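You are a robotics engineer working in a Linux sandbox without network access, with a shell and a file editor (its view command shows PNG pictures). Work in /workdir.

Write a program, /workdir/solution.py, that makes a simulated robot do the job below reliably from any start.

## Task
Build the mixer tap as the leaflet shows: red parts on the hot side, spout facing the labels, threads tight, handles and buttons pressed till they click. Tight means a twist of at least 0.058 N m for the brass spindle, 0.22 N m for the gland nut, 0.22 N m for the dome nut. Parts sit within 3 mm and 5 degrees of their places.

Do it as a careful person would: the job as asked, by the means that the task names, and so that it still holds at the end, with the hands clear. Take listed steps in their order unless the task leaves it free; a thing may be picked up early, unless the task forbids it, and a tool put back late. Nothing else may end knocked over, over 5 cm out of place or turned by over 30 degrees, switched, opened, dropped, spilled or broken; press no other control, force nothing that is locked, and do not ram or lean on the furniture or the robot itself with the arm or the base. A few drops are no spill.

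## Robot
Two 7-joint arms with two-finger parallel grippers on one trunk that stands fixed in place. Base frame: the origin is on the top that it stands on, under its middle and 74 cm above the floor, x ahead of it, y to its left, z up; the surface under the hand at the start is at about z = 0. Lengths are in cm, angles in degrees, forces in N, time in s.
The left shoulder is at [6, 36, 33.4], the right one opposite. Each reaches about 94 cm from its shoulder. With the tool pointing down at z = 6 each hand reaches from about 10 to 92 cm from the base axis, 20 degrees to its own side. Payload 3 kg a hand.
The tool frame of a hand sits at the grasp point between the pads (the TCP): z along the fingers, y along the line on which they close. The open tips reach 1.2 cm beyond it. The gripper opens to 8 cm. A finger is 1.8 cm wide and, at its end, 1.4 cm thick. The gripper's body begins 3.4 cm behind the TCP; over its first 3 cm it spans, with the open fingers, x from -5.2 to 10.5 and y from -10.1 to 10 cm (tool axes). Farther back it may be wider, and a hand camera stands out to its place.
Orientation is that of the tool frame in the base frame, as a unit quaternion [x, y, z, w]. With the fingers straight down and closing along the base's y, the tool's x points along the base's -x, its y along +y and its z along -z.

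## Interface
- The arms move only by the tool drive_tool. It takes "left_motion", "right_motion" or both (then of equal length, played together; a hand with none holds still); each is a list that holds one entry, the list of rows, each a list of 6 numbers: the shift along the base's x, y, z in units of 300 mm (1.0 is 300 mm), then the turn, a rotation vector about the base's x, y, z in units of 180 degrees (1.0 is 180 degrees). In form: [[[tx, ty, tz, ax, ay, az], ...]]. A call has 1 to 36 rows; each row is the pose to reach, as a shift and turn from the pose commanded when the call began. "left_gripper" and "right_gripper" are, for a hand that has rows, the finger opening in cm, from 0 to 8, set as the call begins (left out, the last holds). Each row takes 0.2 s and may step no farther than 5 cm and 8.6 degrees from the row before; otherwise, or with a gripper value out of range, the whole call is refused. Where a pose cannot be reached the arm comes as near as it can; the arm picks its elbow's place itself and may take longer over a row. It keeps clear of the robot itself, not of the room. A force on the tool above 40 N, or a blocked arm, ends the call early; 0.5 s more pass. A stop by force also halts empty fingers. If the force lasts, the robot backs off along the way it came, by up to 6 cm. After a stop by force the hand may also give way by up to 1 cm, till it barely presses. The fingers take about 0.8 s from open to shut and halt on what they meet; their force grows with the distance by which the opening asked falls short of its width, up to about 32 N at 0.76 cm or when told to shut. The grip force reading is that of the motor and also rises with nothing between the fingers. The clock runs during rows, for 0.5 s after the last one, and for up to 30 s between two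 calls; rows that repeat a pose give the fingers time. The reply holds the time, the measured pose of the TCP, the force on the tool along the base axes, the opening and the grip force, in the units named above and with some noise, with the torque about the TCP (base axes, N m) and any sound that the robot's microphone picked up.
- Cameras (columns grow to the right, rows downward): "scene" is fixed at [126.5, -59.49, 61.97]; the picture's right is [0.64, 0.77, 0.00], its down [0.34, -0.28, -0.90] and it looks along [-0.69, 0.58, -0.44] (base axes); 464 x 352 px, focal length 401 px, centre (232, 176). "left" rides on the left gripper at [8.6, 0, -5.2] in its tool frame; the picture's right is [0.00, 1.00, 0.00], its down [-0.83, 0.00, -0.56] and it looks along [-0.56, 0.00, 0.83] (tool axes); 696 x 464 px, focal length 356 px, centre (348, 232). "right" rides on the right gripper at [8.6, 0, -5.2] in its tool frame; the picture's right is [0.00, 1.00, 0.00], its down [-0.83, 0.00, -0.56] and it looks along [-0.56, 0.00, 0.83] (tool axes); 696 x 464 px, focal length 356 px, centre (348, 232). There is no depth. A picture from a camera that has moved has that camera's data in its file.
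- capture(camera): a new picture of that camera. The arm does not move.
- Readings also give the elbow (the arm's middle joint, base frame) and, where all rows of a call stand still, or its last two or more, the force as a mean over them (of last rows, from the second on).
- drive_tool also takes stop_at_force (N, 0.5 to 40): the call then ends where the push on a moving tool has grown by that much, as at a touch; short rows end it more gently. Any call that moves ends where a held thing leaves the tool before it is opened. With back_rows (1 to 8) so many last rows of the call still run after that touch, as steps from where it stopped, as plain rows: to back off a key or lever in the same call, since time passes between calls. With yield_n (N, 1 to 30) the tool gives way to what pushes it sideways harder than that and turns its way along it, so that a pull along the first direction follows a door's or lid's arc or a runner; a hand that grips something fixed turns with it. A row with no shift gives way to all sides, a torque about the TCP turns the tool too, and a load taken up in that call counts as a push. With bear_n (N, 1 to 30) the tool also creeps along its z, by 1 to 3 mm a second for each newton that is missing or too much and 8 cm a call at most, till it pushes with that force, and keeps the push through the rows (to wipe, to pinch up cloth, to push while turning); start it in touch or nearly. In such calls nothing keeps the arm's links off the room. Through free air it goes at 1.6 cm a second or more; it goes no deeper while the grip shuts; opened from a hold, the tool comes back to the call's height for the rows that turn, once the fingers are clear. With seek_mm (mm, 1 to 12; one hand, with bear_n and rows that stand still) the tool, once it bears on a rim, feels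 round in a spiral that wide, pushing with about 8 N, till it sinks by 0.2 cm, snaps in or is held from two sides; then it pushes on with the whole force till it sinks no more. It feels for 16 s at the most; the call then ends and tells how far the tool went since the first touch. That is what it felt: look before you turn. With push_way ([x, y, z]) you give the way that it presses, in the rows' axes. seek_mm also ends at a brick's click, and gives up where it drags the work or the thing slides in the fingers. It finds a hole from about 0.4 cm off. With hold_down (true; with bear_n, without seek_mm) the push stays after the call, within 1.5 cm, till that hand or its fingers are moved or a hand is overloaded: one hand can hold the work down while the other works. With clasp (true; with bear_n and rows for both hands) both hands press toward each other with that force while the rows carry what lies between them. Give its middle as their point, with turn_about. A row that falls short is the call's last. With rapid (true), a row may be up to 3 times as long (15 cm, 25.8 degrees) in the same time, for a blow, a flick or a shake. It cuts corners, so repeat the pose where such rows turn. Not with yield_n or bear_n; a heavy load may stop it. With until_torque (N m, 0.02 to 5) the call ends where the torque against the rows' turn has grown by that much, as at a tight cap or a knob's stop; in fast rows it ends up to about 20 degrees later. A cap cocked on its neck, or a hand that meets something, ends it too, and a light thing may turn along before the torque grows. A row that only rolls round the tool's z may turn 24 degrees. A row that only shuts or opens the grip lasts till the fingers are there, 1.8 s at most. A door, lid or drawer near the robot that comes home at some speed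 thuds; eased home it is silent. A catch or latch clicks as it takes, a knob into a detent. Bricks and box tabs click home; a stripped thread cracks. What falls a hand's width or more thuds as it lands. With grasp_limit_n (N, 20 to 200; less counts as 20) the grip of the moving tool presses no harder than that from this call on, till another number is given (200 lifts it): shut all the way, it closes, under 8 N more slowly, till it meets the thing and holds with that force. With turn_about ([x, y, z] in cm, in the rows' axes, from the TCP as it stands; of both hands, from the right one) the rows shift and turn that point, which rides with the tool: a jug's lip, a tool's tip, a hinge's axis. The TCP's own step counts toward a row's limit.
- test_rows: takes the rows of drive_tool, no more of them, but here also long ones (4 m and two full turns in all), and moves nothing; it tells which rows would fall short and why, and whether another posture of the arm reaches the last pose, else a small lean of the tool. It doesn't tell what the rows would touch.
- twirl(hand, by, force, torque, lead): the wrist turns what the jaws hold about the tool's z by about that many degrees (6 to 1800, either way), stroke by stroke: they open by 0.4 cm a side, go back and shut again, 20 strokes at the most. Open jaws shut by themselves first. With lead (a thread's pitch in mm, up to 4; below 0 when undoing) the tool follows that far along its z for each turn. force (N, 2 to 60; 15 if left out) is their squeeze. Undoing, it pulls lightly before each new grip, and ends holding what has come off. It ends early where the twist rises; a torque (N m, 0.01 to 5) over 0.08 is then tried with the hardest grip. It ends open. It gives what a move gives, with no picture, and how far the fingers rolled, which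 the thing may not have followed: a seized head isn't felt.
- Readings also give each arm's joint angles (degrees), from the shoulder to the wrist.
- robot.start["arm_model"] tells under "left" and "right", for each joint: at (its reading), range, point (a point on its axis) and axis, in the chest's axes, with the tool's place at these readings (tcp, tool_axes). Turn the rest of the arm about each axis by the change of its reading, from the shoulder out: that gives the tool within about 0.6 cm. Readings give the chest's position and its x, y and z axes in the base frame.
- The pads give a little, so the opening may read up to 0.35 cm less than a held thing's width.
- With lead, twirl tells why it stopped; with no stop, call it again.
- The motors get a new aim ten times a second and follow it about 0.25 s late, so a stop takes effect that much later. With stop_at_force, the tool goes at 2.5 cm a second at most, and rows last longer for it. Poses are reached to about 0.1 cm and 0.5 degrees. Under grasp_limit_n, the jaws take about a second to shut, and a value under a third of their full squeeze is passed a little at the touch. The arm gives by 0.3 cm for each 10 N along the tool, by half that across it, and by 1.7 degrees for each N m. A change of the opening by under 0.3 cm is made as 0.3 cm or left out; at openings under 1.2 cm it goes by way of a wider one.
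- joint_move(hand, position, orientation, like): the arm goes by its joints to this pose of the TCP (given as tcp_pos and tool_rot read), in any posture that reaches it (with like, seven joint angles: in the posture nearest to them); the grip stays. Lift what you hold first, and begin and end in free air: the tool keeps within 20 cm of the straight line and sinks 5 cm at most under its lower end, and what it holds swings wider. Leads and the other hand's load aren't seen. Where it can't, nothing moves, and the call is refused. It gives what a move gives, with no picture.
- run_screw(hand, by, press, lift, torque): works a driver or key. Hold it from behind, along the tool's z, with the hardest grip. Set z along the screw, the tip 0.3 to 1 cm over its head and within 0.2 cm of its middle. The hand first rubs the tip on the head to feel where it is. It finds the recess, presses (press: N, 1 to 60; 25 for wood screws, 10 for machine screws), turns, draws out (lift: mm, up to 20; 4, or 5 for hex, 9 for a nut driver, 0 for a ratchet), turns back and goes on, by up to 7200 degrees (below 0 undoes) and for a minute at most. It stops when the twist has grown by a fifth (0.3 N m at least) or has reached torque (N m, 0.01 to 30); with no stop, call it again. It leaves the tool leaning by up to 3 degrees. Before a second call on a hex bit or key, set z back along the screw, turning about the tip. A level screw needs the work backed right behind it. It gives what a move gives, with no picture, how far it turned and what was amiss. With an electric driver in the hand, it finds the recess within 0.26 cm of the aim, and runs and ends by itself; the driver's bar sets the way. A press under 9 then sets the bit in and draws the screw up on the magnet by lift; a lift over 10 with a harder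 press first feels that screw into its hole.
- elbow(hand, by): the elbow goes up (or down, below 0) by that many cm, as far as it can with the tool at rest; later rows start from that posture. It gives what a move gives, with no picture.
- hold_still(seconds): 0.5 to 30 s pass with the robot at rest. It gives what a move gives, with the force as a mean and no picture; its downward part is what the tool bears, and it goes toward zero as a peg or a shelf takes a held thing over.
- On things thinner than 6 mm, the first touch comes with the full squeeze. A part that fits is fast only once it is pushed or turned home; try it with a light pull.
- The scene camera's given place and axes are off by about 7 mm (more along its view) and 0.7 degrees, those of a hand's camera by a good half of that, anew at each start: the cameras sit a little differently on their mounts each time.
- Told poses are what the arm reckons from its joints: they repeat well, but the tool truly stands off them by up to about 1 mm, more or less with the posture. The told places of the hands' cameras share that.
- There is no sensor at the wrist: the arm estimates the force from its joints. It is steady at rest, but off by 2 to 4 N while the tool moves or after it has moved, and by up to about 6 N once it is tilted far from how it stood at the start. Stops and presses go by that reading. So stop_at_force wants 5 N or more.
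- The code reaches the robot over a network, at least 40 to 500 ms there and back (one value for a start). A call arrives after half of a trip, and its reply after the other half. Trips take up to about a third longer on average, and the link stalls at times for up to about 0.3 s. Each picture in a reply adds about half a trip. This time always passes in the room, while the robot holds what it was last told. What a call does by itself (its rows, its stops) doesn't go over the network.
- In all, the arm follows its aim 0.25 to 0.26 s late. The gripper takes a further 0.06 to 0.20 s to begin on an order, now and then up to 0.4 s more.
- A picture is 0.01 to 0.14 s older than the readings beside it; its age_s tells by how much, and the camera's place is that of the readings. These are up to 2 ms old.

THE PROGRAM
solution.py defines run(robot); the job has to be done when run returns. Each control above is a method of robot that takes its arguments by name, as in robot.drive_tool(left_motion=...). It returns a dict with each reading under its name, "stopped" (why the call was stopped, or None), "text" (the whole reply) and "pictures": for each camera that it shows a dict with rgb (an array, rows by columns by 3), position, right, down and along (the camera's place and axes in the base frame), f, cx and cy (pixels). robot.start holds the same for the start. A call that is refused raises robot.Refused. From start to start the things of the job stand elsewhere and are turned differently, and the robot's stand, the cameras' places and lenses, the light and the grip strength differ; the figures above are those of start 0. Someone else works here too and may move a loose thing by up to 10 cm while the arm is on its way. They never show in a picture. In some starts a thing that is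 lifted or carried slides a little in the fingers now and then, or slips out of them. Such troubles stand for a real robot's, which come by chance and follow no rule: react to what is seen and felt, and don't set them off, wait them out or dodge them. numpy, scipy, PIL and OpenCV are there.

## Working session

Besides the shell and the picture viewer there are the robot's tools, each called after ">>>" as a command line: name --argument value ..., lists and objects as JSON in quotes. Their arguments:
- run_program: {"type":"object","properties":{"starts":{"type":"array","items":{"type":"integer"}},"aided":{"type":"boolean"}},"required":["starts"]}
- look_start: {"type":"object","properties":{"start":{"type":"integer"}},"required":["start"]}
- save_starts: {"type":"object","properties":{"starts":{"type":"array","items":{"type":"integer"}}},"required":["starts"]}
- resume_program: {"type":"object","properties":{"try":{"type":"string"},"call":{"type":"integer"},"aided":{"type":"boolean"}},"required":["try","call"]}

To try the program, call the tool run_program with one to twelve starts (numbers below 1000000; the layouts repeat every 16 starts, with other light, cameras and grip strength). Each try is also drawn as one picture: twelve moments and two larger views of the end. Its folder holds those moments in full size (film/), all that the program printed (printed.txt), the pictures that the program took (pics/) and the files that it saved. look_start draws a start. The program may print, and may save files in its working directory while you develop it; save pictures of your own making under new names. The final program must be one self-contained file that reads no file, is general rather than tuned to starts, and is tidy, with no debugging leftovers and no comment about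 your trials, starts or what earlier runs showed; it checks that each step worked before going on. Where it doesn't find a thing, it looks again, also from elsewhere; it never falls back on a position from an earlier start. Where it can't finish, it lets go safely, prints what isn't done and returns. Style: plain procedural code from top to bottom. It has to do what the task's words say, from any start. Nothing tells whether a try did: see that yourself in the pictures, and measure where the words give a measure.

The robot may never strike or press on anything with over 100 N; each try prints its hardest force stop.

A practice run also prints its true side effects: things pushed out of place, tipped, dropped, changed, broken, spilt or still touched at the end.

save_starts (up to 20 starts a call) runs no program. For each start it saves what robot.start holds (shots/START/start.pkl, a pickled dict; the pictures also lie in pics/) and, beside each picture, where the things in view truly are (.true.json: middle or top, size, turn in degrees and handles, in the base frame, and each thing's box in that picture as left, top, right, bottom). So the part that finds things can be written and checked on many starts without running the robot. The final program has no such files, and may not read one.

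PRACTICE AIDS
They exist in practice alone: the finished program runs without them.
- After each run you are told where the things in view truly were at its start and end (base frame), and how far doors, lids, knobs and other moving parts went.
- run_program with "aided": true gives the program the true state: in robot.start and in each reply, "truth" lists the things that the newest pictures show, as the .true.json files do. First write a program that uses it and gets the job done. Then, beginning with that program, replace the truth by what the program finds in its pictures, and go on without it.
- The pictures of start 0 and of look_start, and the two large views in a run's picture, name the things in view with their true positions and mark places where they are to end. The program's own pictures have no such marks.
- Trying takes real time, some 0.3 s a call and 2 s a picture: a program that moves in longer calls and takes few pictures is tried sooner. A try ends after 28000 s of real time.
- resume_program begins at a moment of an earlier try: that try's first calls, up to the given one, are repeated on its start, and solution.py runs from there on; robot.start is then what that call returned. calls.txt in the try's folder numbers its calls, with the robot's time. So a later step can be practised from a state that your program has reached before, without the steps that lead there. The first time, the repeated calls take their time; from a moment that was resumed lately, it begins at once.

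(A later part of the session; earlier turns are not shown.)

```bash
cd /workdir; cat src/d_scene.py src/f_look.py
```

```text
# ---------------------------------------------------------------- finding things

def level_plane(level):
    """The cells of a map of the table, 4 to the cm, as points at this level."""
    x, y = np.meshgrid(np.arange(400) / 4, np.arange(640) / 4 - 80)
    return np.dstack([x, y, level + 0 * x])


def spots(views, colour, size, level, count, within=1):
    """The places at this level where most edges of this colour show; long straight edges count little."""
    plane = level_plane(level)
    found, seen = np.zeros((2, *plane.shape[:2]), np.float32)
    for view in views:
        pixels = project(view, plane)
        free = sample(view["free"], pixels)
        coloured = free * (sample(view["colours"], pixels) == COLOURS.index(colour))
        edges = sample(view["broad"], pixels) * coloured[..., None]
        blurred = cv2.GaussianBlur(np.dstack([edges, np.linalg.norm(edges, axis=2), free]), (0, 0), 4 * size)
        found += blurred[..., 2] - 0.85 * np.linalg.norm(blurred[..., :2], axis=2)
        seen += blurred[..., 3]
    density = found / np.maximum(seen, 1) * within
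    places = []
    while len(places) < count and density.max() > 0.005:
        row, column = np.unravel_index(density.argmax(), density.shape)
        places.append(plane[row, column])
        cv2.circle(density, (int(column), int(row)), int(10 * size), 0, -1)
    return places


def find_body(views):
    """The rough pose of the tap body, from its red and blue labels and its rims."""
    shape, shifts, best = body_shape(), grid(1.8, 0.2, [-0.4, 0, 0.4]), (0.2, None)
    for red in spots(views, "red", 1.5, BOARD, 5):
        for blue in spots(views, "blue", 1.5, BOARD, 4):
            if abs(np.linalg.norm(blue - red) - 20.3) < 2.5:
                for twist in (-4, -2, 0, 2, 4):
                    R = turn(UP, heading(blue - red) - 90 + twist)
                    p = (red + blue) / 2 - R @ [3.8, 0, BOARD]
                    near = showing(views, p + UP * RIM, 2)
                    scores = np.array([match([view], shape, None, p, R, shifts)[0] for view in near])
                    if near and scores.max(1).mean() > best[0]:
                        best = scores.max(1).mean(), (p + shifts[scores.argmax(1)].mean(0) * [1, 1, 0], R)
    return best[1]


def calibrate(hand, views, p, R):
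    """Measures the camera's seat on its mount and the body's pose together; False if they do not agree."""
    shape, shifts = body_shape(), grid(2.0, 0.125, [-0.6, -0.3, 0, 0.3, 0.6])
    marks = np.array([SITES["hot"] + UP * RIM, SITES["cold"] + UP * RIM, UP * POST])
    mounts[hand] = np.zeros(6)
    seen = [project(view, marks @ R.T + p + shifts[match([view], shape, None, p, R, shifts)[0].argmax()])
            for view in views]

    def misfit(x):
        mounts[hand] = x[3:] * 0.4
        placed = marks @ (turn(UP, x[2]) @ R).T + p + [x[0], x[1], 0]
        return np.concatenate([(project(view, placed) - pixels).ravel() for view, pixels in zip(views, seen)] + [x])

    x = least_squares(misfit, least_squares(misfit, np.zeros(9), loss="soft_l1").x, loss="cauchy", f_scale=2).x
    misfit(x)
    p, R = p + [x[0], x[1], 0], turn(UP, x[2]) @ R
    body[hand] = fit(views, shape, p, R, [0.5, 0.5, 0.02, 0.02, 0.02, 2] + [0.4] * 6, p + UP * RIM, (5, 4, 3, 2, 2))
    return match(views, shape, None, *body[hand])[0][0] > 0.4


def find_leaflet(views):
    """Finds the leaflet's foot: a line 42 cm long with paper behind it and bare table before it."""
    plane = level_plane(TABLE)
    paper, seen = np.zeros((2, *plane.shape[:2]), np.float32)
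    for view in views:
        pixels = project(view, plane)
        rgb, free = sample(view["rgb"], pixels), sample(view["free"], pixels)
        paper += free * (0.35 - np.clip((rgb[..., 0] - rgb[..., 2]) / (rgb.max(2) + 10), 0, 0.4))
        seen += free
    paper = cv2.GaussianBlur(paper / np.maximum(seen, 1), (0, 0), 1.5)
    feet = np.stack(np.meshgrid(np.arange(24, 40, 0.5), np.arange(-36, 36.0)), -1).reshape(-1, 1, 2)
    best = -np.inf
    for yaw in np.arange(-20, 20.1, 1.5):
        front, along = turn(UP, yaw)[:2, :2].T
        line = feet + np.arange(-20.5, 21)[:, None] * along
        behind, before = (sample(paper, (line + d * front + [0, 80]) * 4) for d in (-0.7, 0.7))
        scores = (behind - before).mean(1)
        if scores.max() > best:
            best = scores.max()
            leaflet.update(foot=np.append(feet[scores.argmax(), 0], TABLE), R=turn(UP, yaw))
    return best > 0.08


def middle(part):
    return part["p"] + part["R"][:, 2] * KINDS[part["kind"]]["height"] / 2


def depth_below(kind, R):
    """How far a part in this attitude reaches below its foot."""
    r, h = np.transpose(KINDS[kind]["outline"])
    return np.max(r * np.hypot(R[2, 0], R[2, 1]) - h * R[2, 2])


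def attitudes(kind):
    """The ways a part may rest, from the likely to the unlikely: its rotations, and whether it rests squarely."""
    def tipped(tilt, pitch):
        return [turn(UP, yaw) @ turn([0, 1, 0], tilt) for yaw in range(0, 360, pitch)]
    if kind == "spout":
        return [([R @ turn([1, 0, 0], roll) for roll in rolls for R in tipped(3, 5)], False)
                for rolls in ((0,), (20, -20), (85, -85))]
    if kind == "spindle":
        return [(tipped(96, 12), True), (tipped(84, 12) + tipped(96, 12) + tipped(108, 12), False), ([np.eye(3)], True)]
    ways = [([np.eye(3)], True), (tipped(22, 45), False)]
    if kind in ("washer", "seal"):
        return ways + [(tipped(55, 30), False)]
    if "valve" in kind:
        return ways + [(tipped(104, 12), False)]
    on_side = tipped(115 if kind == "packing" else 90, 20)
    return ways + [(tipped(180, 360), True), (tipped(55, 30) + on_side + tipped(155, 60), False)]


def refined(views, kind, p, R, square=False):
    """The best reading near this pose, with a score for how well the views bear it out: about 1 where it is plain."""
    spec = KINDS[kind]
    doubt = [0.5, 0.5, 0.001, 0.001, 0.001, 6] if square else [0.5, 0.5, 0.2, 6, 6, 6]
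    p, R = fit(views, spec["shape"], p, R, doubt, middle(dict(kind=kind, p=p, R=R)), (3, 2, 2))
    (edges,), (colour,) = match(views, spec["shape"], spec["colour"], p, R)
    lacking = 0.8 * max(0, 0.5 - colour) + 2.5 * max(0, 0.38 * edges - crosswise(views, spec["shape"], p, R))
    return dict(kind=kind, p=p, R=R, state="loose", score=(edges - lacking) / spec["clear"])


def oddness(part, square, chart):
    """How much the score is to be doubted because nothing accounts for the part resting like this."""
    kind, points, upright = part["kind"], bulk(part), part["R"][2, 2]
    room = min(np.linalg.norm((middle(part) - on_body("right", site))[:2]) for site in SITES.values())
    on_stand = any(np.linalg.norm((middle(part) - top)[:2]) < 1.2 for top in stands)
    if room < 1.1 + 0.8 * KINDS[kind]["radius"] or on_stand and kind == "dome nut":
        return 1
    if square:
        return 0.3 * (np.mean(points[:, 2] < height_at(fixture_map(), points) - 0.2) > 0.12) + 0.05 * (upright < -0.9)
    if kind == "spout" or np.ptp(height_at(widened(chart, 0.25), points)) > 0:
        return 0.07
    return 0.07 if abs(upright) < 0.7 and kind != "spindle" else 0.3


def try_spot(views, chart, kind, spot, rotations, square, lifts=(-0.45, 0, 0.45)):
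    """The best reading of what lies at the spot as a part of this kind; lifts are heights over the ground."""
    spec, best, ground = KINDS[kind], (-np.inf,), fixture_map()
    views = showing(views, spot, 3)
    if not views:
        return None

    def places(spot, reach):
        points = grid(reach, 0.25, list({0, spec.get("perch", 0)}) if square else lifts) + spot * [1, 1, 0]
        return points + height_at(ground, points)[:, None] * UP

    points = places(spot, 2.5 if kind == "spindle" else 1.5)
    if kind == "spout" and rotations[0][2, 2] > 0.5:
        points = places(spot, 2.0)
        hubs = match(views, spec["shape"][:1], None, points.mean(0), np.eye(3), points - points.mean(0))[0]
        if hubs.max() < 0.25:
            return None
        points = places(points[hubs.argmax()], 0.75)
    for R in rotations:
        feet = points - R[:, 2] * spec["height"] / 2 * [1, 1, 0] + UP * depth_below(kind, R)
        edges, colour = match(views, spec["shape"], spec["colour"], feet.mean(0), R, feet - feet.mean(0))
        scores = edges + 0.3 * colour
        if scores.max() > best[0]:
            best = scores.max(), feet[scores.argmax()], R
    part = refined(views, kind, *best[1:], square)
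    score = part["score"] - oddness(part, square, chart)
    length = np.mean([len(contour(spec["shape"], (eye_of(view) - part["p"]) @ part["R"])[0]) for view in views])
    return dict(part, score=score, evidence=(score - 0.4) * length)


def on_body(hand, offset):
    p, R = body[hand]
    return p + R @ offset


def mask_out(views, pieces):
    """Leaves what these clouds of points cover out of all further matching."""
    for view in views:
        for piece in pieces:
            hull = cv2.convexHull(np.int32(project(view, piece)))
            cv2.polylines(cv2.fillConvexPoly(view["free"], hull, 0), [hull], True, 0, 3)


def missing(kind):
    return sum(name == kind for name, _ in STEPS) - sum(part["kind"] == kind for part in parts)


def find_parts(views):
    """Adds the missing parts that the views show: first in their likely attitudes, and the plainest kinds last."""
    x, y, _ = np.moveaxis((level_plane(0) - body["right"][0]) @ body["right"][1], -1, 0)
    area = (abs(x - 3) < 23) * (leaflet_map() == 0) * np.interp(abs(y), [39, 41, 50, 51], [1, 0.2, 0.2, 0])
    (x0, x1), (y0, y1), top = PAD
    corners = [[on_body("right", (a, b, z)) for z in (MAT, top)] for a, b in ((x0, y0), (x1, y0), (x1, y1), (x0, y1))]
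    mask_out(views, [np.vstack([corners[k - 1], corners[k]]) for k in range(4)])
    mask_out(views, uprights() + [piece for part in parts for piece in pieces_of(part)])
    for enough, tier in itertools.product((0.75, 0.62), range(4)):
        for kind, spec in KINDS.items():
            if not missing(kind) or tier >= len(attitudes(kind)):
                continue
            chart = obstacle_map()
            readings = [try_spot(views, chart, kind, spot, *attitudes(kind)[tier])
                        for spot in spots(views, spec["colour"], 0.9, fixture_map() + 1.3, 24, area)]
            for part in sorted(filter(None, readings), key=lambda part: -part["score"]):
                alone = all(np.linalg.norm(middle(part) - middle(other)) > 1.5 for other in parts)
                if missing(kind) and part["score"] > enough and alone:
                    parts.append(part)
                    mask_out(views, pieces_of(part))

# ---------------------------------------------------------------- looking about

def look_pose(target, yaw, lean, distance):
    R = down(yaw, lean)
    return target - R @ (MOUNT + distance * MOUNT_AXES[:, 2]), R


def survey(robot):
    """Pictures of the whole work area from both hands; each further sweep looks from other places."""
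    dx, dy = next(SWEEPS)
    views = []
    for x, y, lean in ((42, -43, 34), (52, -43, 26), (64, -43, 15), (64, -19, 15), (52, -19, 26), (42, -19, 34)):
        eyes = dict(right=np.array([x + dx, y + dy, 31]), left=np.array([x + dx, y + dy + 48, 31]))
        play(robot, {hand: route(hand, [look_pose(eyes[hand], 0, lean, 0)]) for hand in SIDE}, dict(left=8, right=8))
        views += [look(robot, hand, 29) for hand in SIDE]
    return views


def measure_body(robot, hand, p, R):
    """Looks at the tap body from all round, closely and from afar, to calibrate this hand's camera on it."""
    yaw, half = heading(R[:, 0]), -90 * SIDE[hand]
    views = []
    for site, spin, lean, distance in (("post", 0, 30, 22), ("hot", 0, 0, 15), ("cold", 0, 0, 15),
                                       ("post", half, 0, 17), ("cold", 2 * half, 0, 15), ("hot", 2 * half, 0, 15),
                                       ("post", 2 * half, 20, 21)):
        travel(robot, hand, *look_pose(p + R @ SITES[site] + UP * (RIM + 0.5), yaw + spin, lean, distance), 8)
        views.append(look(robot, hand, distance))
    return calibrate(hand, views, p, R)


def get_bearings(robot):
    """Finds the tap body, the leaflet and the parts."""
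    for hand in SIDE:
        resync(hand)
        tints[hand] = np.ones(3)
    for _ in range(3):
        mounts.update(left=np.zeros(6), right=np.zeros(6))
        views = survey(robot)
        for hand in SIDE:
            balance([view for view in views if view["hand"] == hand])
        rough = find_body(views)
        if rough is None or not find_leaflet(views):
            continue
        body.update(left=rough, right=rough)
        for hand in ("right", "left"):
            park(robot, OTHER[hand])
            if not measure_body(robot, hand, *rough):
                break
        else:
            find_leaflet(views)
            return find_parts(views)
    raise Trouble("the tap body and the leaflet were not made out")


def still_there(views, part):
    views = showing(views, middle(part), 3)
    return views and refined(views, part["kind"], part["p"], part["R"])["score"] > 0.65


def loose(kind):
    return [part for part in parts if part["kind"] == kind and part["state"] in ("loose", "felt")]


def search(robot, kind):
    """Looks over the table anew till a part of this kind shows; at first not where it was looked for in vain."""
    for sweep in range(4):
        for hand in SIDE:
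            park(robot, hand)
        views = survey(robot)
        parts[:] = [part for part in parts if part["state"] != "loose" or still_there(views, part)]
        mask_out(views, blanks if sweep % 2 == 0 else ())
        find_parts(views)
        if loose(kind):
            return
    raise Trouble("no %s is to be seen" % kind)


def close_views(robot, hand, part, yaw):
    """Two slanting pictures of the part from near by and from different sides, ending about at this yaw."""
    spout = part["kind"] == "spout"
    target = middle(part) + part["R"][:, 0] * 5 * spout
    options = [(yaw + spin, lean, distance + 5 * spout) for spin in range(-180, 180, 30)
               for lean in (0, 14, 28) for distance in (17, 21, 26)]
    poses = [look_pose(target, *option) for option in options]
    sights = np.array([-R @ MOUNT_AXES[:, 2] for _, R in poses])
    rays = target + sights[:, None] * np.arange(2, 16, 0.5)[:, None]
    hidden = (height_at(widened(obstacle_map(part), 1), rays) > rays[..., 2]).any(1)
    costs = 8 * hidden + 20 * (intrusion(widened(obstacle_map(), 1.75), hand_points(8), poses) > -1.2)
    costs = costs + [strain(hand, *pose) + lean / 10 + distance / 6 for pose, (_, lean, distance) in zip(poses, options)]
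    detour = np.array([abs(wrap(spin - yaw)) / 90 for spin, _, _ in options])
    apart = np.degrees(np.arccos(np.clip(sights @ sights.T, -1, 1)))
    pairs = (costs + detour / 2)[:, None] + (costs + detour) + np.maximum(0, 46 - apart) / 4
    views = []
    for k in np.unravel_index(pairs.argmin(), pairs.shape):
        travel(robot, hand, *poses[k], 8)
        views.append(look(robot, hand, options[k][2]))
    return views


def best_reading(views, part):
    """The pose that fits the views best, of all ways to rest near the part's last place; None if none fits."""
    kind, spot, chart = part["kind"], middle(part), obstacle_map(part)
    lift = part["p"][2] - depth_below(kind, part["R"]) - height_at(fixture_map(), spot)
    readings = [try_spot(views, chart, kind, spot, *attitude) for attitude in attitudes(kind)]
    readings.append(try_spot(views, chart, kind, spot, [part["R"]], False, lift + np.arange(-0.75, 0.8, 0.25)))
    readings = [reading for reading in readings if reading and reading["score"] > 0.58]
    return max(readings, key=lambda reading: reading["evidence"], default=None)


def locate(robot, hand, part, yaw):
    """Measures the part's pose from near by, if need be from other sides too; False if it is not where it was."""
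    for spin in (0, 105):
        reading = best_reading(close_views(robot, hand, part, yaw + spin), part)
        if reading:
            part.update(reading)
            return True
    return False
```

```bash
cd /workdir; cat dev/wrap.py; cat dev/L.py; ls runs | tail -30; python dev/L.py 030_82 | tail -80 | cut -c1-220
```

```text
# ================= development wrapper (not part of the program)
import time as _time, pickle as _pickle, traceback as _tb, functools as _ft
_CAP = [2700, 700]; _L = []; _M = dict(n=0, truth={}, views=[], depth=0)
_NAME = {'swivel spout':'spout','fluted handle':'handle','gland nut':'gland nut','spout seal':'seal','dome nut':'dome nut','brass spindle':'spindle','red jumper valve':'red valve','black jumper valve':'black valve','brass washer':'washer','cone packing':'packing','red index button':'red button','blue index button':'blue button'}
def _log(*a):
    _L.append(' '.join(x if isinstance(x, str) else np.array2string(np.asarray(x, float), precision=2, suppress_small=True, separator=',', max_line_width=999) for x in a))
def _save():
    open('log.txt', 'w').write('\n'.join(_L) + '\n'); _pickle.dump(_M['views'], open('views.pkl', 'wb'))
class _Robot:
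    def __init__(s, r): s.r = r; s.start = r.start; s.Refused = r.Refused
    def __getattr__(s, name):
        def call(**kw):
            if now.get('t', 0) > _CAP[0] or _time.process_time() > _CAP[1]: raise KeyboardInterrupt('dev cap')
            r = getattr(s.r, name)(**kw); _M['n'] += 1
            t = r.get('truth')
            if t: _M['truth'] = t['things'] if isinstance(t, dict) else t
            if name != 'capture':
                hs = [h for h in SIDE if h + '_motion' in kw or kw.get('hand') == h]
                opts = ' '.join('%s=%s' % (k, round(v, 3) if isinstance(v, float) else v) for k, v in kw.items() if 'motion' not in k and k != 'hand')
                extra = ' | '.join(l[:130] for l in r['text'].split('\n') if not l.startswith(('t:', 'left_', 'right_', 'chest', 'left joints', 'right joints', 'stops so far')))
                h = hs[0] if hs else 'left'
                R = Rotation.from_quat(r[h + '_tool_rot']).as_matrix()
                _log('    #%d t%.0f' % (_M['n'], r['t']), name[:5], '+'.join(x[0] for x in hs), opts, r[h + '_tcp_pos'], 'yaw %.0f lean %.0f' % (heading(-(swing(R[:, 2], -UP) @ R)[:, 0]), angle(R[:, 2], -UP)), 'F', np.round(r[h + '_force']), 'gap %.2f' % r[h + '_finger_gap'], 'E%.0f' % ((np.array(r[h + '_elbow'][:2]) - SHOULDER * [1, SIDE[h]]) @ turn(UP, heading(np.array(r[h + '_tcp_pos'][:2]) - SHOULDER * [1, SIDE[h]]))[:2, 1]), extra)
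            return r
        return call
def _true(kind, c):
    d = [(np.linalg.norm(np.subtract(q['centre'], c)), q) for q in _M['truth'] if _NAME.get(q['name']) == kind and 'centre' in q]
    if not d: return ''
    q = min(d, key=lambda x: x[0])[1]
    return 'TRUE-mine %s tilt %s' % (np.round(np.subtract(q['centre'], c), 2).tolist(), q.get('tilt'))
def _desc(part):
    p, R = part['p'], part['R']
    if part['state'] in SIDE: p, R = tcp(part['state']) + tool(part['state']) @ p, tool(part['state']) @ R
    c = p + R @ ([6.4, 0, 1.6] if part['kind'] == 'spout' else [0, 0, KINDS[part['kind']]['height'] / 2])
    return '%s %s tilt %.0f hd %.0f sc %.2f %s' % (part['kind'], np.round(p, 2).tolist(), angle(R[:, 2], UP), heading(R[:, 0 if part['kind'] == 'spout' else 2]), part['score'], _true(part['kind'], c))
def _wrap(name, after):
    f = globals()[name]
    @_ft.wraps(f)
    def g(*a, **k):
        try: r = f(*a, **k)
        except Trouble as e:
            if name in ('fit_part', 'aim_spout', 'check_spout', 'free_hands', 'get_bearings'): _log('!! TROUBLE', name, str(e)); _M.setdefault('tr', []).append('#%d %s' % (_M['n'], e)); _save()
            raise
        after(r, *a, **k); return r
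    globals()[name] = g
def _copy(): return [dict(p) for p in parts]
_wrap('look', lambda r, robot, hand, d: _M['views'].append(dict(n=_M['n'], hand=hand, d=d, gap=gap(hand), tcp=tcp(hand), mounts=dict(mounts), body=dict(body), leaflet=dict(leaflet), parts=_copy(), truth=_M['truth'])))
_wrap('calibrate', lambda r, hand, *a: _log('CAL', hand, str(r), body[hand][0], Rotation.from_matrix(body[hand][1]).as_rotvec(degrees=True), mounts[hand]))
_wrap('find_leaflet', lambda r, *a: _log('LEAFLET', str(r), leaflet['foot'], heading(leaflet['R'][:, 0])))
_wrap('find_parts', lambda r, *a: [_log('FOUND', _desc(p).split(' TRUE')[0]) for p in parts if p['state'] == 'loose'] + [_log('SCORES', ' '.join('%s%.2f' % (p['kind'][:3], p['score']) for p in parts if p['state'] == 'loose'), 'MISSING', str([k for k in KINDS if missing(k)]), 'cpu %.0f' % _time.process_time())])
_wrap('locate', lambda r, robot, hand, part, yaw: _log('  LOCATE #%d' % _M['n'], str(r), _desc(part)))
def _inhand(r, robot, hand, *a):
    import sys
    if held(hand) and sys._getframe(2).f_code.co_name in ('insert', 'hand_over'):
        look(robot, hand, 11); _log('  INHAND #%d' % _M['n'], 0, held(hand)['p'], held(hand)['R'][:, 2], _desc(held(hand)))
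_wrap('travel', _inhand)
_wrap('pick', lambda r, robot, hand, part: _log('  PICK', hand, r, 'cost %.0f' % _M['cost'], 'gap %.2f' % gap(hand), part['p'], part['R'][:, 2]))
_wrap('insert', lambda r, robot, hand, site: _log('  IN', held(hand)['kind'], 'foot %.2f' % foot_height(hand)) if held(hand) else _log('  RELEASED'))
_wrap('feel_top', lambda r, robot, hand, part, site, **k: _log('  FEEL', part['kind'], hand, '%.2f' % r))
_wrap('fit_part', lambda r, robot, kind, site: (_log('DONE', kind, site, 't%.0f #%d cpu %.0f' % (now['t'], _M['n'], _time.process_time())), _save()))
_wrap('spout_heading', lambda r, robot, hand: _log('SPOUT #%d %.2f' % (_M['n'], r), str([(q['centre'], q['yaw']) for q in _M['truth'] if q['name'] == 'swivel spout'])))
_wrap('hindrance', lambda r, part: r and _log('  HINDRANCE', r['kind'], 'for', part['kind']))
_wrap('set_down', lambda r, robot, hand: _log('  SETDOWN #%d' % _M['n'], tcp(hand)))
_wrap('best_grasp', lambda r, hand, part, *a: _M.update(cost=r[0]))
_wrap('settle', lambda r, robot, hand, p: _log('  SETTLE', (tcp(hand) - p) @ tool(hand)))
_wrap('check_spout', lambda r, robot: None)
_run = run
def run(robot):
    t0 = _time.time()
    try: _run(_Robot(robot))
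    except KeyboardInterrupt: print('dev cap')
    except Exception: _log(_tb.format_exc()); print(_tb.format_exc()[-600:])
    print('troubles', len(_M.get('tr', [])), _M.get('tr', [])[:3])
    print('end t%.0f calls %d cpu %.0f real %.0f fitted %d' % (now['t'], _M['n'], _time.process_time(), _time.time() - t0, sum(p['state'] == 'fitted' for p in parts)))
    _save()
"""L.py RUN [from to]: high-level lines, or all lines between two call numbers"""
import sys,re,glob
f=glob.glob('/workdir/runs/'+sys.argv[1].replace('_','_start')+'/log.txt')[0]
a,b=(int(sys.argv[2]),int(sys.argv[3])) if len(sys.argv)>3 else (None,None)
n=0
for l in open(f):
    l=l.rstrip(); m=re.match(r'    #(\d+) ',l)
    if m: n=int(m.group(1))
    if a is None and (m or l.startswith('FOUND')): continue
    if a is not None and not a<=n<=b: continue
    l=re.sub(r'stopped in row (\d+) \(\w+ hand\): the force on the tool changed.*',r'STOP\1',l)
    l=re.sub(r'(left|right)_gripper','g',l).replace('grasp_limit_n=200 ','').replace('grasp_limit_n','lim').replace('stop_at_force','saf').replace('drive ','').replace('-0.,','0,').replace('-0.]','0]').replace('.,',',').replace('.]',']').replace('fingers rolled: ','rolled ').replace('stopped: the twist at the wrist rose to the torque asked for','TORQUE').replace('TRUE-mine','T-m')
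    l=re.sub(r'\s*,\s*',',',l); l=re.sub(r' +',' ',l).replace('[ ','[').replace(' ]',']').replace(' yaw ',' y').replace(' lean ',' l').replace(' F [',' F[').replace(' gap ',' gap')
    print(l.strip()[:200])
027_start75
027_start76
027_start78
027_start79
028_start64
028_start65
028_start66
028_start67
028_start70
028_start73
028_start75
028_start76
028_start78
028_start79
029_start64
029_start65
029_start66
029_start70
029_start75
029_start78
030_start80
030_start82
030_start83
030_start84
030_start85
030_start87
030_start88
030_start90
030_start91
030_start93
LOCATE #92 True spindle [54.19,-40.82,1.95] tilt 97 hd 113 sc 0.73 T-m [0.01,0.06,0.1] tilt 96
PICK right pass cost 5 gap1.82 [0.71,0.,0.2] [-0.99,-0.,0.12]
INHAND #98 0. [0.71,0.,0.2] [-0.99,-0.,0.12] spindle [57.04,-3.25,26.35] tilt 45 hd 91 sc 0.73 T-m [-0.03,-0.01,0.11] tilt 44
INHAND #108 0. [-0.06,0.,5.21] [0,0,-1] spindle [50.57,-16.09,9.95] tilt 0 hd 0 sc 0.73 T-m [0.13,-0.01,0.05] tilt 2
IN spindle foot 6.99
FEEL spindle left 0.03
DONE spindle hot t297 #122 cpu 167
SCORES sea0.97 han0.98 han0.97 gla1.01 gla0.94 spo0.89 dom1.09 was1.12 was0.88 pac1.01 pac0.97 red1.16 blu1.00 spi0.90 MISSING [] cpu 178
LOCATE #147 True spindle [61.81,6.45,1.99] tilt 96 hd 156 sc 1.10 T-m [-0.07,-0.0,0.01] tilt 96
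PICK left pass cost 6 gap1.40 [0.75,-0.,0.2] [-0.99,0.,0.11]
!! TROUBLE fit_part the spindle slipped in the fingers
SCORES sea0.97 han0.98 han0.97 gla1.01 gla0.94 spo0.89 dom1.09 was1.12 was0.88 pac1.01 pac0.97 red1.16 blu1.00 spi0.71 MISSING [] cpu 247
LOCATE #185 False spindle [51.67,35.68,1.09] tilt 96 hd -178 sc 0.71 T-m [10.91,-28.29,0.91] tilt 96
SCORES sea0.97 han0.98 han0.97 gla1.01 gla0.94 spo0.89 dom1.09 was1.12 was0.88 pac1.01 pac0.97 red1.16 blu1.00 spi0.64 MISSING [] cpu 325
LOCATE #210 True spindle [62.48,6.32,1.99] tilt 96 hd 160 sc 1.11 T-m [-0.07,0.01,0.01] tilt 96
PICK left pass cost 6 gap1.82 [0.7,-0.,0.2] [-0.99,0.,0.1]
INHAND #216 0. [0.7,-0.,0.2] [-0.99,0.,0.1] spindle [56.95,3.31,26.36] tilt 45 hd -90 sc 1.11 T-m [0.06,0.05,-0.01] tilt 45
INHAND #226 0. [0.01,-0.,5.21] [0,0,-1] spindle [50.52,4.16,9.85] tilt 0 hd 30 sc 1.11 T-m [-0.13,0.03,-0.05] tilt 0
IN spindle foot 7.11
FEEL spindle right 0.06
DONE spindle cold t629 #240 cpu 328
LOCATE #244 True washer [67.01,-33.49,2.1] tilt 0 hd -4 sc 0.98 T-m [-0.01,-0.01,0.0] tilt 0
PICK right fit cost 6 gap2.38 [0.02,0.,0.55] [0,0,-1]
INHAND #250 0. [0.02,0.,0.55] [0,0,-1] washer [50.47,-16.17,13.1] tilt 0 hd -0 sc 0.98 T-m [0.03,0.07,0.0] tilt 0
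IN washer foot 8.91
FEEL washer right 0.09
DONE washer hot t660 #259 cpu 329
LOCATE #264 True washer [66.97,21.58,2.1] tilt 0 hd -97 sc 1.04 T-m [0.03,-0.08,0.0] tilt 0
PICK left fit cost 6 gap2.42 [0.01,0.,0.59] [0,0,-1]
INHAND #270 0. [0.01,0.,0.59] [0,0,-1] washer [50.55,4.21,13.27] tilt 0 hd -135 sc 1.04 T-m [0.05,-0.01,0.03] tilt 0
IN washer foot 10.48
FEEL washer left 0.00
DONE washer cold t697 #281 cpu 330
LOCATE #287 True packing [59.51,-40.03,1.84] tilt 0 hd -73 sc 0.88 T-m [-0.01,0.03,0.06] tilt 0
PICK right fit cost 5 gap2.27 [0.02,-0.,0.74] [0,0,-1]
INHAND #293 0. [0.02,-0.,0.74] [0,0,-1] packing [50.52,-16.16,13.2] tilt 0 hd 90 sc 0.88 T-m [-0.02,0.06,0.0] tilt 1
IN packing foot 8.72
FEEL packing right 0.04
DONE packing hot t735 #302 cpu 331
LOCATE #307 True packing [59.49,28.05,1.9] tilt 0 hd 156 sc 0.96 T-m [0.01,-0.05,0.0] tilt 0
PICK left fit cost 5 gap2.27 [0.06,0.,0.67] [0,0,-1]
INHAND #313 0. [0.06,0.,0.67] [0,0,-1] packing [50.53,4.09,13.24] tilt 0 hd 90 sc 0.96 T-m [-0.03,0.01,0.06] tilt 0
IN packing foot 8.67
FEEL packing left 0.03
DONE packing cold t777 #324 cpu 333
LOCATE #329 True gland nut [49.01,-29.34,0.81] tilt 0 hd 57 sc 1.01 T-m [-0.01,0.04,0.09] tilt 0
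!! TROUBLE fit_part the jaws missed the gland nut
LOCATE #342 False gland nut [49.01,-29.34,0.81] tilt 0 hd 57 sc 1.01 T-m [6.29,-4.46,0.09] tilt 0
SCORES sea0.97 han0.98 han0.97 gla0.94 spo0.89 dom1.09 red1.16 blu1.00 gla1.01 MISSING [] cpu 339
LOCATE #366 True gland nut [55.31,-33.88,0.82] tilt 0 hd 99 sc 0.94 T-m [-0.01,0.08,0.08] tilt 0
PICK right fit cost 5 gap3.67 [0.05,-0.,1.94] [0,0,-1]
INHAND #372 0. [0.05,-0.,1.94] [0,0,-1] gland nut [50.53,-16.07,13.13] tilt 0 hd -130 sc 0.94 T-m [-0.03,-0.03,0.07] tilt 0
IN gland nut foot 7.45
FEEL gland nut right 0.06
DONE gland nut hot t977 #387 cpu 341
LOCATE #393 True gland nut [53.84,12.91,0.9] tilt 0 hd -167 sc 0.93 T-m [-0.04,-0.01,-0.0] tilt 0
PICK left fit cost 6 gap3.67 [-0.04,-0.,1.87] [0,0,-1]
INHAND #399 0. [-0.04,-0.,1.87] [0,0,-1] gland nut [50.52,4.16,13.2] tilt 0 hd -58 sc 0.93 T-m [-0.02,0.04,-0.0] tilt 0
IN gland nut foot 7.46
FEEL gland nut left 0.04
DONE gland nut cold t1120 #414 cpu 343
LOCATE #420 True seal [67.07,-40.03,1.95] tilt 0 hd -21 sc 0.84 T-m [-0.07,0.03,0.0] tilt 0
!! TROUBLE fit_part the seal slipped in the fingers
SCORES han0.98 han0.97 spo0.89 dom1.09 red1.16 blu1.00 sea1.01 MISSING [] cpu 346
LOCATE #452 True seal [66.94,-40.02,1.83] tilt 0 hd 73 sc 0.98 T-m [-0.04,0.02,0.12] tilt 0
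PICK right fit cost 7 gap1.93 [0.04,0.,1.2] [0,0,-1]
INHAND #458 0. [0.04,0.,1.2] [0,0,-1] seal [50.46,-5.98,11.94] tilt 0 hd -33 sc 0.98 T-m [0.14,0.08,-0.19] tilt 1
SETTLE [0.,0.01,-0.02]
SETTLE [-0.03,-0.,-0.02]
RELEASED
FEEL seal right 0.01
FEEL seal right 0.03
DONE seal post t1218 #483 cpu 348
LOCATE #487 True spout [62.12,-20.3,0.88] tilt 3 hd 103 sc 0.99 T-m [0.04,0.1,0.72] tilt 3
PICK right fit cost 6 gap3.46 [0.04,-0.,4.11] [0,0,-1]
INHAND #493 0. [0.04,-0.,4.11] [0,0,-1] spout [50.55,-5.97,11.93] tilt 0 hd 0 sc 0.99 T-m [0.04,-0.05,0.67] tilt 0
IN spout foot 5.86
!! TROUBLE fit_part the spout is not at its site
SCORES han0.98 han0.97 dom1.09 red1.16 blu1.00 MISSING ['spout'] cpu 553
SCORES han0.98 han0.97 dom1.09 red1.16 blu1.00 MISSING ['spout'] cpu 737
```

```bash
cd /workdir; python dev/L.py 030_82 420 505 | cut -c1-200; ls runs/030_start82 runs/030_start82/film
```

```text
#421 t1136 r g=4.6 [67.04,-40.04,5.67] y-0 l0 F[0,-2,0] gap4.58 E2
#422 t1138 r saf=6 [67.05,-40.03,2.58] y-0 l0 F[-1,2,1] gap4.58 E2
#423 t1139 r lim=20 g=0.0 [67.05,-40.03,2.59] y-0 l0 F[0,2,1] gap3.53 E2
#424 t1141 r saf=18 [67.06,-40.06,4.47] y-0 l0 F[0,1,-1] gap1.82 E2 stopped in row 5 (right hand): the held thing left the tool; the commanded pose is now the measured one
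#425 t1142 r saf=18 [67.02,-40.08,5.] y-0 l0 F[0,1,-1] gap0.00 E2
!! TROUBLE fit_part the seal slipped in the fingers
#426 t1142 r lim=20 g=0.0 [67.03,-40.08,4.99] y-0 l0 F[0,1,-1] gap0.00 E2
#427 t1143 r g=1.2 [67.01,-40.08,5.1] y-0 l0 F[0,1,-1] gap1.19 E2
#428 t1145 r [67.04,-40.02,9.02] y-0 l0 F[0,1,-2] gap1.19 E1
#429 t1147 r [46.03,-46.96,29.93] y-0 l0 F[-1,0,0] gap1.19 E-2
#430 t1150 l+r g=8.0 g=8.0 [45.23,0.04,21.85] y-0 l34 F[-2,0,2] gap8.01 E11
#433 t1153 l+r g=8.0 g=8.0 [56.41,-0.09,22.5] y-0 l26 F[-2,-1,2] gap8.01 E10
#436 t1154 l+r g=8.0 g=8.0 [69.91,-0.04,23.73] y0 l15 F[-3,0,2] gap8.01 E5
#439 t1157 l+r g=8.0 g=8.0 [70.03,23.88,23.74] y-0 l15 F[-2,0,1] gap8.01 E7
#442 t1160 l+r g=8.0 g=8.0 [56.53,24.02,22.52] y-0 l26 F[0,-1,2] gap8.01 E6
#445 t1161 l+r g=8.0 g=8.0 [45.23,24.06,21.86] y-0 l34 F[-2,-1,2] gap8.01 E3
FOUND handle [42.33,-37.99,0.9] tilt 0 hd -91 sc 0.98
FOUND handle [41.98,24.21,0.9] tilt 0 hd 64 sc 0.97
FOUND spout [62.23,-20.3,0.88] tilt 2 hd 104 sc 0.89
FOUND dome nut [49.82,26.11,0.9] tilt 0 hd -135 sc 1.09
FOUND red button [42.24,1.53,0.9] tilt 0 hd 43 sc 1.16
FOUND blue button [56.63,-27.74,0.9] tilt 0 hd 113 sc 1.00
FOUND seal [66.98,-40.03,1.95] tilt 0 hd -178 sc 1.01
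SCORES han0.98 han0.97 spo0.89 dom1.09 red1.16 blu1.00 sea1.01 MISSING [] cpu 346
#448 t1166 l [46.08,47.05,30.01] y-0 l0 F[-2,0,2] gap8.01 E-5
#449 t1169 r g=8.0 [67.06,-39.1,11.07] y-90 l0 F[-1,1,0] gap7.98 E3
#451 t1172 r g=8.0 [66.16,-40.03,11.09] y0 l0 F[0,1,-1] gap7.98 E-1
LOCATE #452 True seal [66.94,-40.02,1.83] tilt 0 hd 73 sc 0.98 T-m [-0.04,0.02,0.12] tilt 0
#453 t1174 r g=4.6 [67.02,-39.99,5.62] y-0 l0 F[0,1,0] gap4.58 E-1
#454 t1176 r saf=6 [66.97,-40.03,2.64] y-0 l0 F[-1,1,0] gap4.58 E-1
#455 t1178 r lim=20 g=0.0 [66.98,-40.01,2.64] y-0 l0 F[-1,1,0] gap3.50 E-1
#456 t1179 r saf=18 [66.92,-40.04,5.04] y-0 l0 F[-1,0,-2] gap1.93 E-1
PICK right fit cost 7 gap1.93 [0.04,0.,1.2] [0,0,-1]
#457 t1184 r [50.49,-5.96,13.14] y45 l0 F[-1,2,0] gap1.85 E-3
INHAND #458 0. [0.04,0.,1.2] [0,0,-1] seal [50.46,-5.98,11.94] tilt 0 hd -33 sc 0.98 T-m [0.14,0.08,-0.19] tilt 1
#459 t1184 r [50.54,-5.95,12.78] y45 l0 F[-1,1,1] gap1.85 E-3
#460 t1185 r [50.55,-5.97,12.45] y45 l0 F[-2,1,1] gap1.85 E-3
SETTLE [0.,0.01,-0.02]
#461 t1187 r saf=6 [50.57,-5.97,12.17] y45 l0 F[-2,1,0] gap1.85 E-3 STOP4
#462 t1188 r saf=6 [50.57,-5.97,12.17] y45 l0 F[-1,1,0] gap1.85 E-3 STOP2
#463 t1188 r [50.58,-5.96,12.27] y45 l0 F[-2,1,0] gap1.85 E-3
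SETTLE [-0.03,-0.,-0.02]
#464 t1189 r g=3.7 [50.58,-5.96,12.27] y45 l0 F[-2,1,0] gap3.74 E-3
#465 t1190 r g=4.94 [50.58,-5.96,12.27] y45 l0 F[-2,1,0] gap4.93 E-3
RELEASED
#466 t1191 r g=4.9 [50.58,-5.96,12.27] y45 l0 F[-1,1,0] gap4.93 E-3
#467 t1193 r saf=6 [50.54,-5.95,9.83] y45 l0 F[0,0,0] gap4.93 E-4
#468 t1194 r lim=20 g=3.3 [50.54,-5.94,9.83] y45 l0 F[0,0,0] gap3.25 E-4
#469 t1196 r [50.53,-5.98,11.07] y45 l0 F[-1,0,-1] gap3.25 E-4
#470 t1197 r g=4.9 [50.54,-5.98,11.06] y45 l0 F[-1,-1,-1] gap4.87 E-4
#471 t1198 r [50.44,-6.04,13.71] y45 l0 F[-1,2,0] gap4.87 E-3
#472 t1199 r g=2.5 [50.55,-5.97,13.73] y45 l0 F[-1,1,0] gap2.45 E-3
#473 t1200 r g=2.5 [50.55,-5.97,13.73] y45 l0 F[-1,1,0] gap2.45 E-3
#474 t1204 r saf=6 [50.52,-5.94,7.38] y45 l0 F[-1,2,0] gap2.45 E-4 STOP18
#475 t1205 r saf=6 [50.55,-5.96,7.38] y45 l0 F[-1,2,0] gap2.45 E-4 STOP2
FEEL seal right 0.01
#476 t1207 r [50.47,-6.02,12.34] y45 l0 F[0,1,-2] gap2.45 E-3
#477 t1210 r [50.51,-6.05,12.33] y135 l0 F[-2,1,0] gap2.45 E-6
#478 t1210 r [50.53,-6.07,12.98] y135 l0 F[-1,0,-2] gap2.45 E-6
#479 t1211 r g=2.5 [50.52,-6.06,12.96] y135 l0 F[-1,0,-2] gap2.45 E-6
#480 t1212 r g=2.5 [50.52,-6.06,12.96] y135 l0 F[-1,0,-2] gap2.45 E-6
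#481 t1216 r saf=6 [50.61,-5.99,7.4] y135 l0 F[-1,1,0] gap2.45 E-8 STOP16
#482 t1217 r saf=6 [50.62,-5.99,7.4] y135 l0 F[-1,1,0] gap2.45 E-8 STOP2
FEEL seal right 0.03
#483 t1218 r [50.55,-6.03,9.36] y135 l0 F[-1,1,0] gap2.45 E-7
DONE seal post t1218 #483 cpu 348
#484 t1220 r g=8.0 [61.86,-19.06,15.52] y104 l0 F[-2,2,0] gap8.01 E-5
#486 t1223 r g=8.0 [64.59,-14.43,15.5] y-165 l0 F[-1,0,0] gap8.01 E-9
LOCATE #487 True spout [62.12,-20.3,0.88] tilt 3 hd 103 sc 0.99 T-m [0.04,0.1,0.72] tilt 3
#488 t1231 r g=4.59 [62.1,-19.94,7.92] y-167 l3 F[-1,2,0] gap4.58 E-9
#489 t1233 r saf=6 [62.08,-20.13,5.05] y-167 l3 F[-1,0,2] gap4.58 E-10
#490 t1235 r g=0.0 [62.09,-20.11,4.98] y-167 l3 F[-1,0,0] gap3.46 E-10
#491 t1236 r saf=10 [62.1,-20.06,7.37] y-167 l3 F[-1,1,-4] gap3.46 E-9
PICK right fit cost 6 gap3.46 [0.04,-0.,4.11] [0,0,-1]
#492 t1241 r [50.56,-5.96,16.04] y90 l0 F[0,1,-2] gap3.46 E-4
INHAND #493 0. [0.04,-0.,4.11] [0,0,-1] spout [50.55,-5.97,11.93] tilt 0 hd 0 sc 0.99 T-m [0.04,-0.05,0.67] tilt 0
#494 t1242 r [50.55,-5.96,15.62] y90 l0 F[0,1,-1] gap3.46 E-4
#495 t1247 r saf=6 [50.53,-5.98,10.73] y90 l0 F[-1,1,-1] gap3.46 E-6
#496 t1248 r saf=6 [50.49,-5.97,9.93] y90 l0 F[-1,0,0] gap3.46 E-6
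IN spout foot 5.86
#497 t1249 r saf=15 [50.49,-5.98,9.79] y90 l0 F[-1,0,0] gap3.46 E-6
#498 t1250 r [50.5,-5.99,9.8] y90 l0 F[-1,0,0] gap3.46 E-6
#499 t1251 r g=4.66 [50.59,-5.92,9.8] y90 l0 F[-1,1,2] gap4.69 E-6
#500 t1252 r [50.55,-5.99,13.17] y90 l0 F[0,1,0] gap4.69 E-5
#501 t1252 r g=2.4 [50.54,-6.,13.14] y90 l0 F[1,1,0] gap2.38 E-5
#502 t1253 r g=2.4 [50.56,-5.98,13.15] y90 l0 F[1,1,0] gap2.38 E-5
#503 t1255 r saf=6 [50.61,-5.99,10.72] y90 l0 F[-1,0,4] gap2.38 E-6
!! TROUBLE fit_part the spout is not at its site
#504 t1256 r g=3.58 [50.63,-5.99,10.67] y90 l0 F[0,0,2] gap3.60 E-6
#505 t1258 r [50.55,-5.98,14.57] y90 l0 F[1,0,-1] gap3.60 E-5
runs/030_start82:
calls.txt
film
film.png
log.txt
pics
printed.txt
solution.py
views.pkl

runs/030_start82/film:
00_0s.png
01_37s.png
02_89s.png
03_130s.png
04_164s.png
05_293s.png
06_365s.png
07_574s.png
08_711s.png
09_1007s.png
10_1178s.png
11_1324s.png
```

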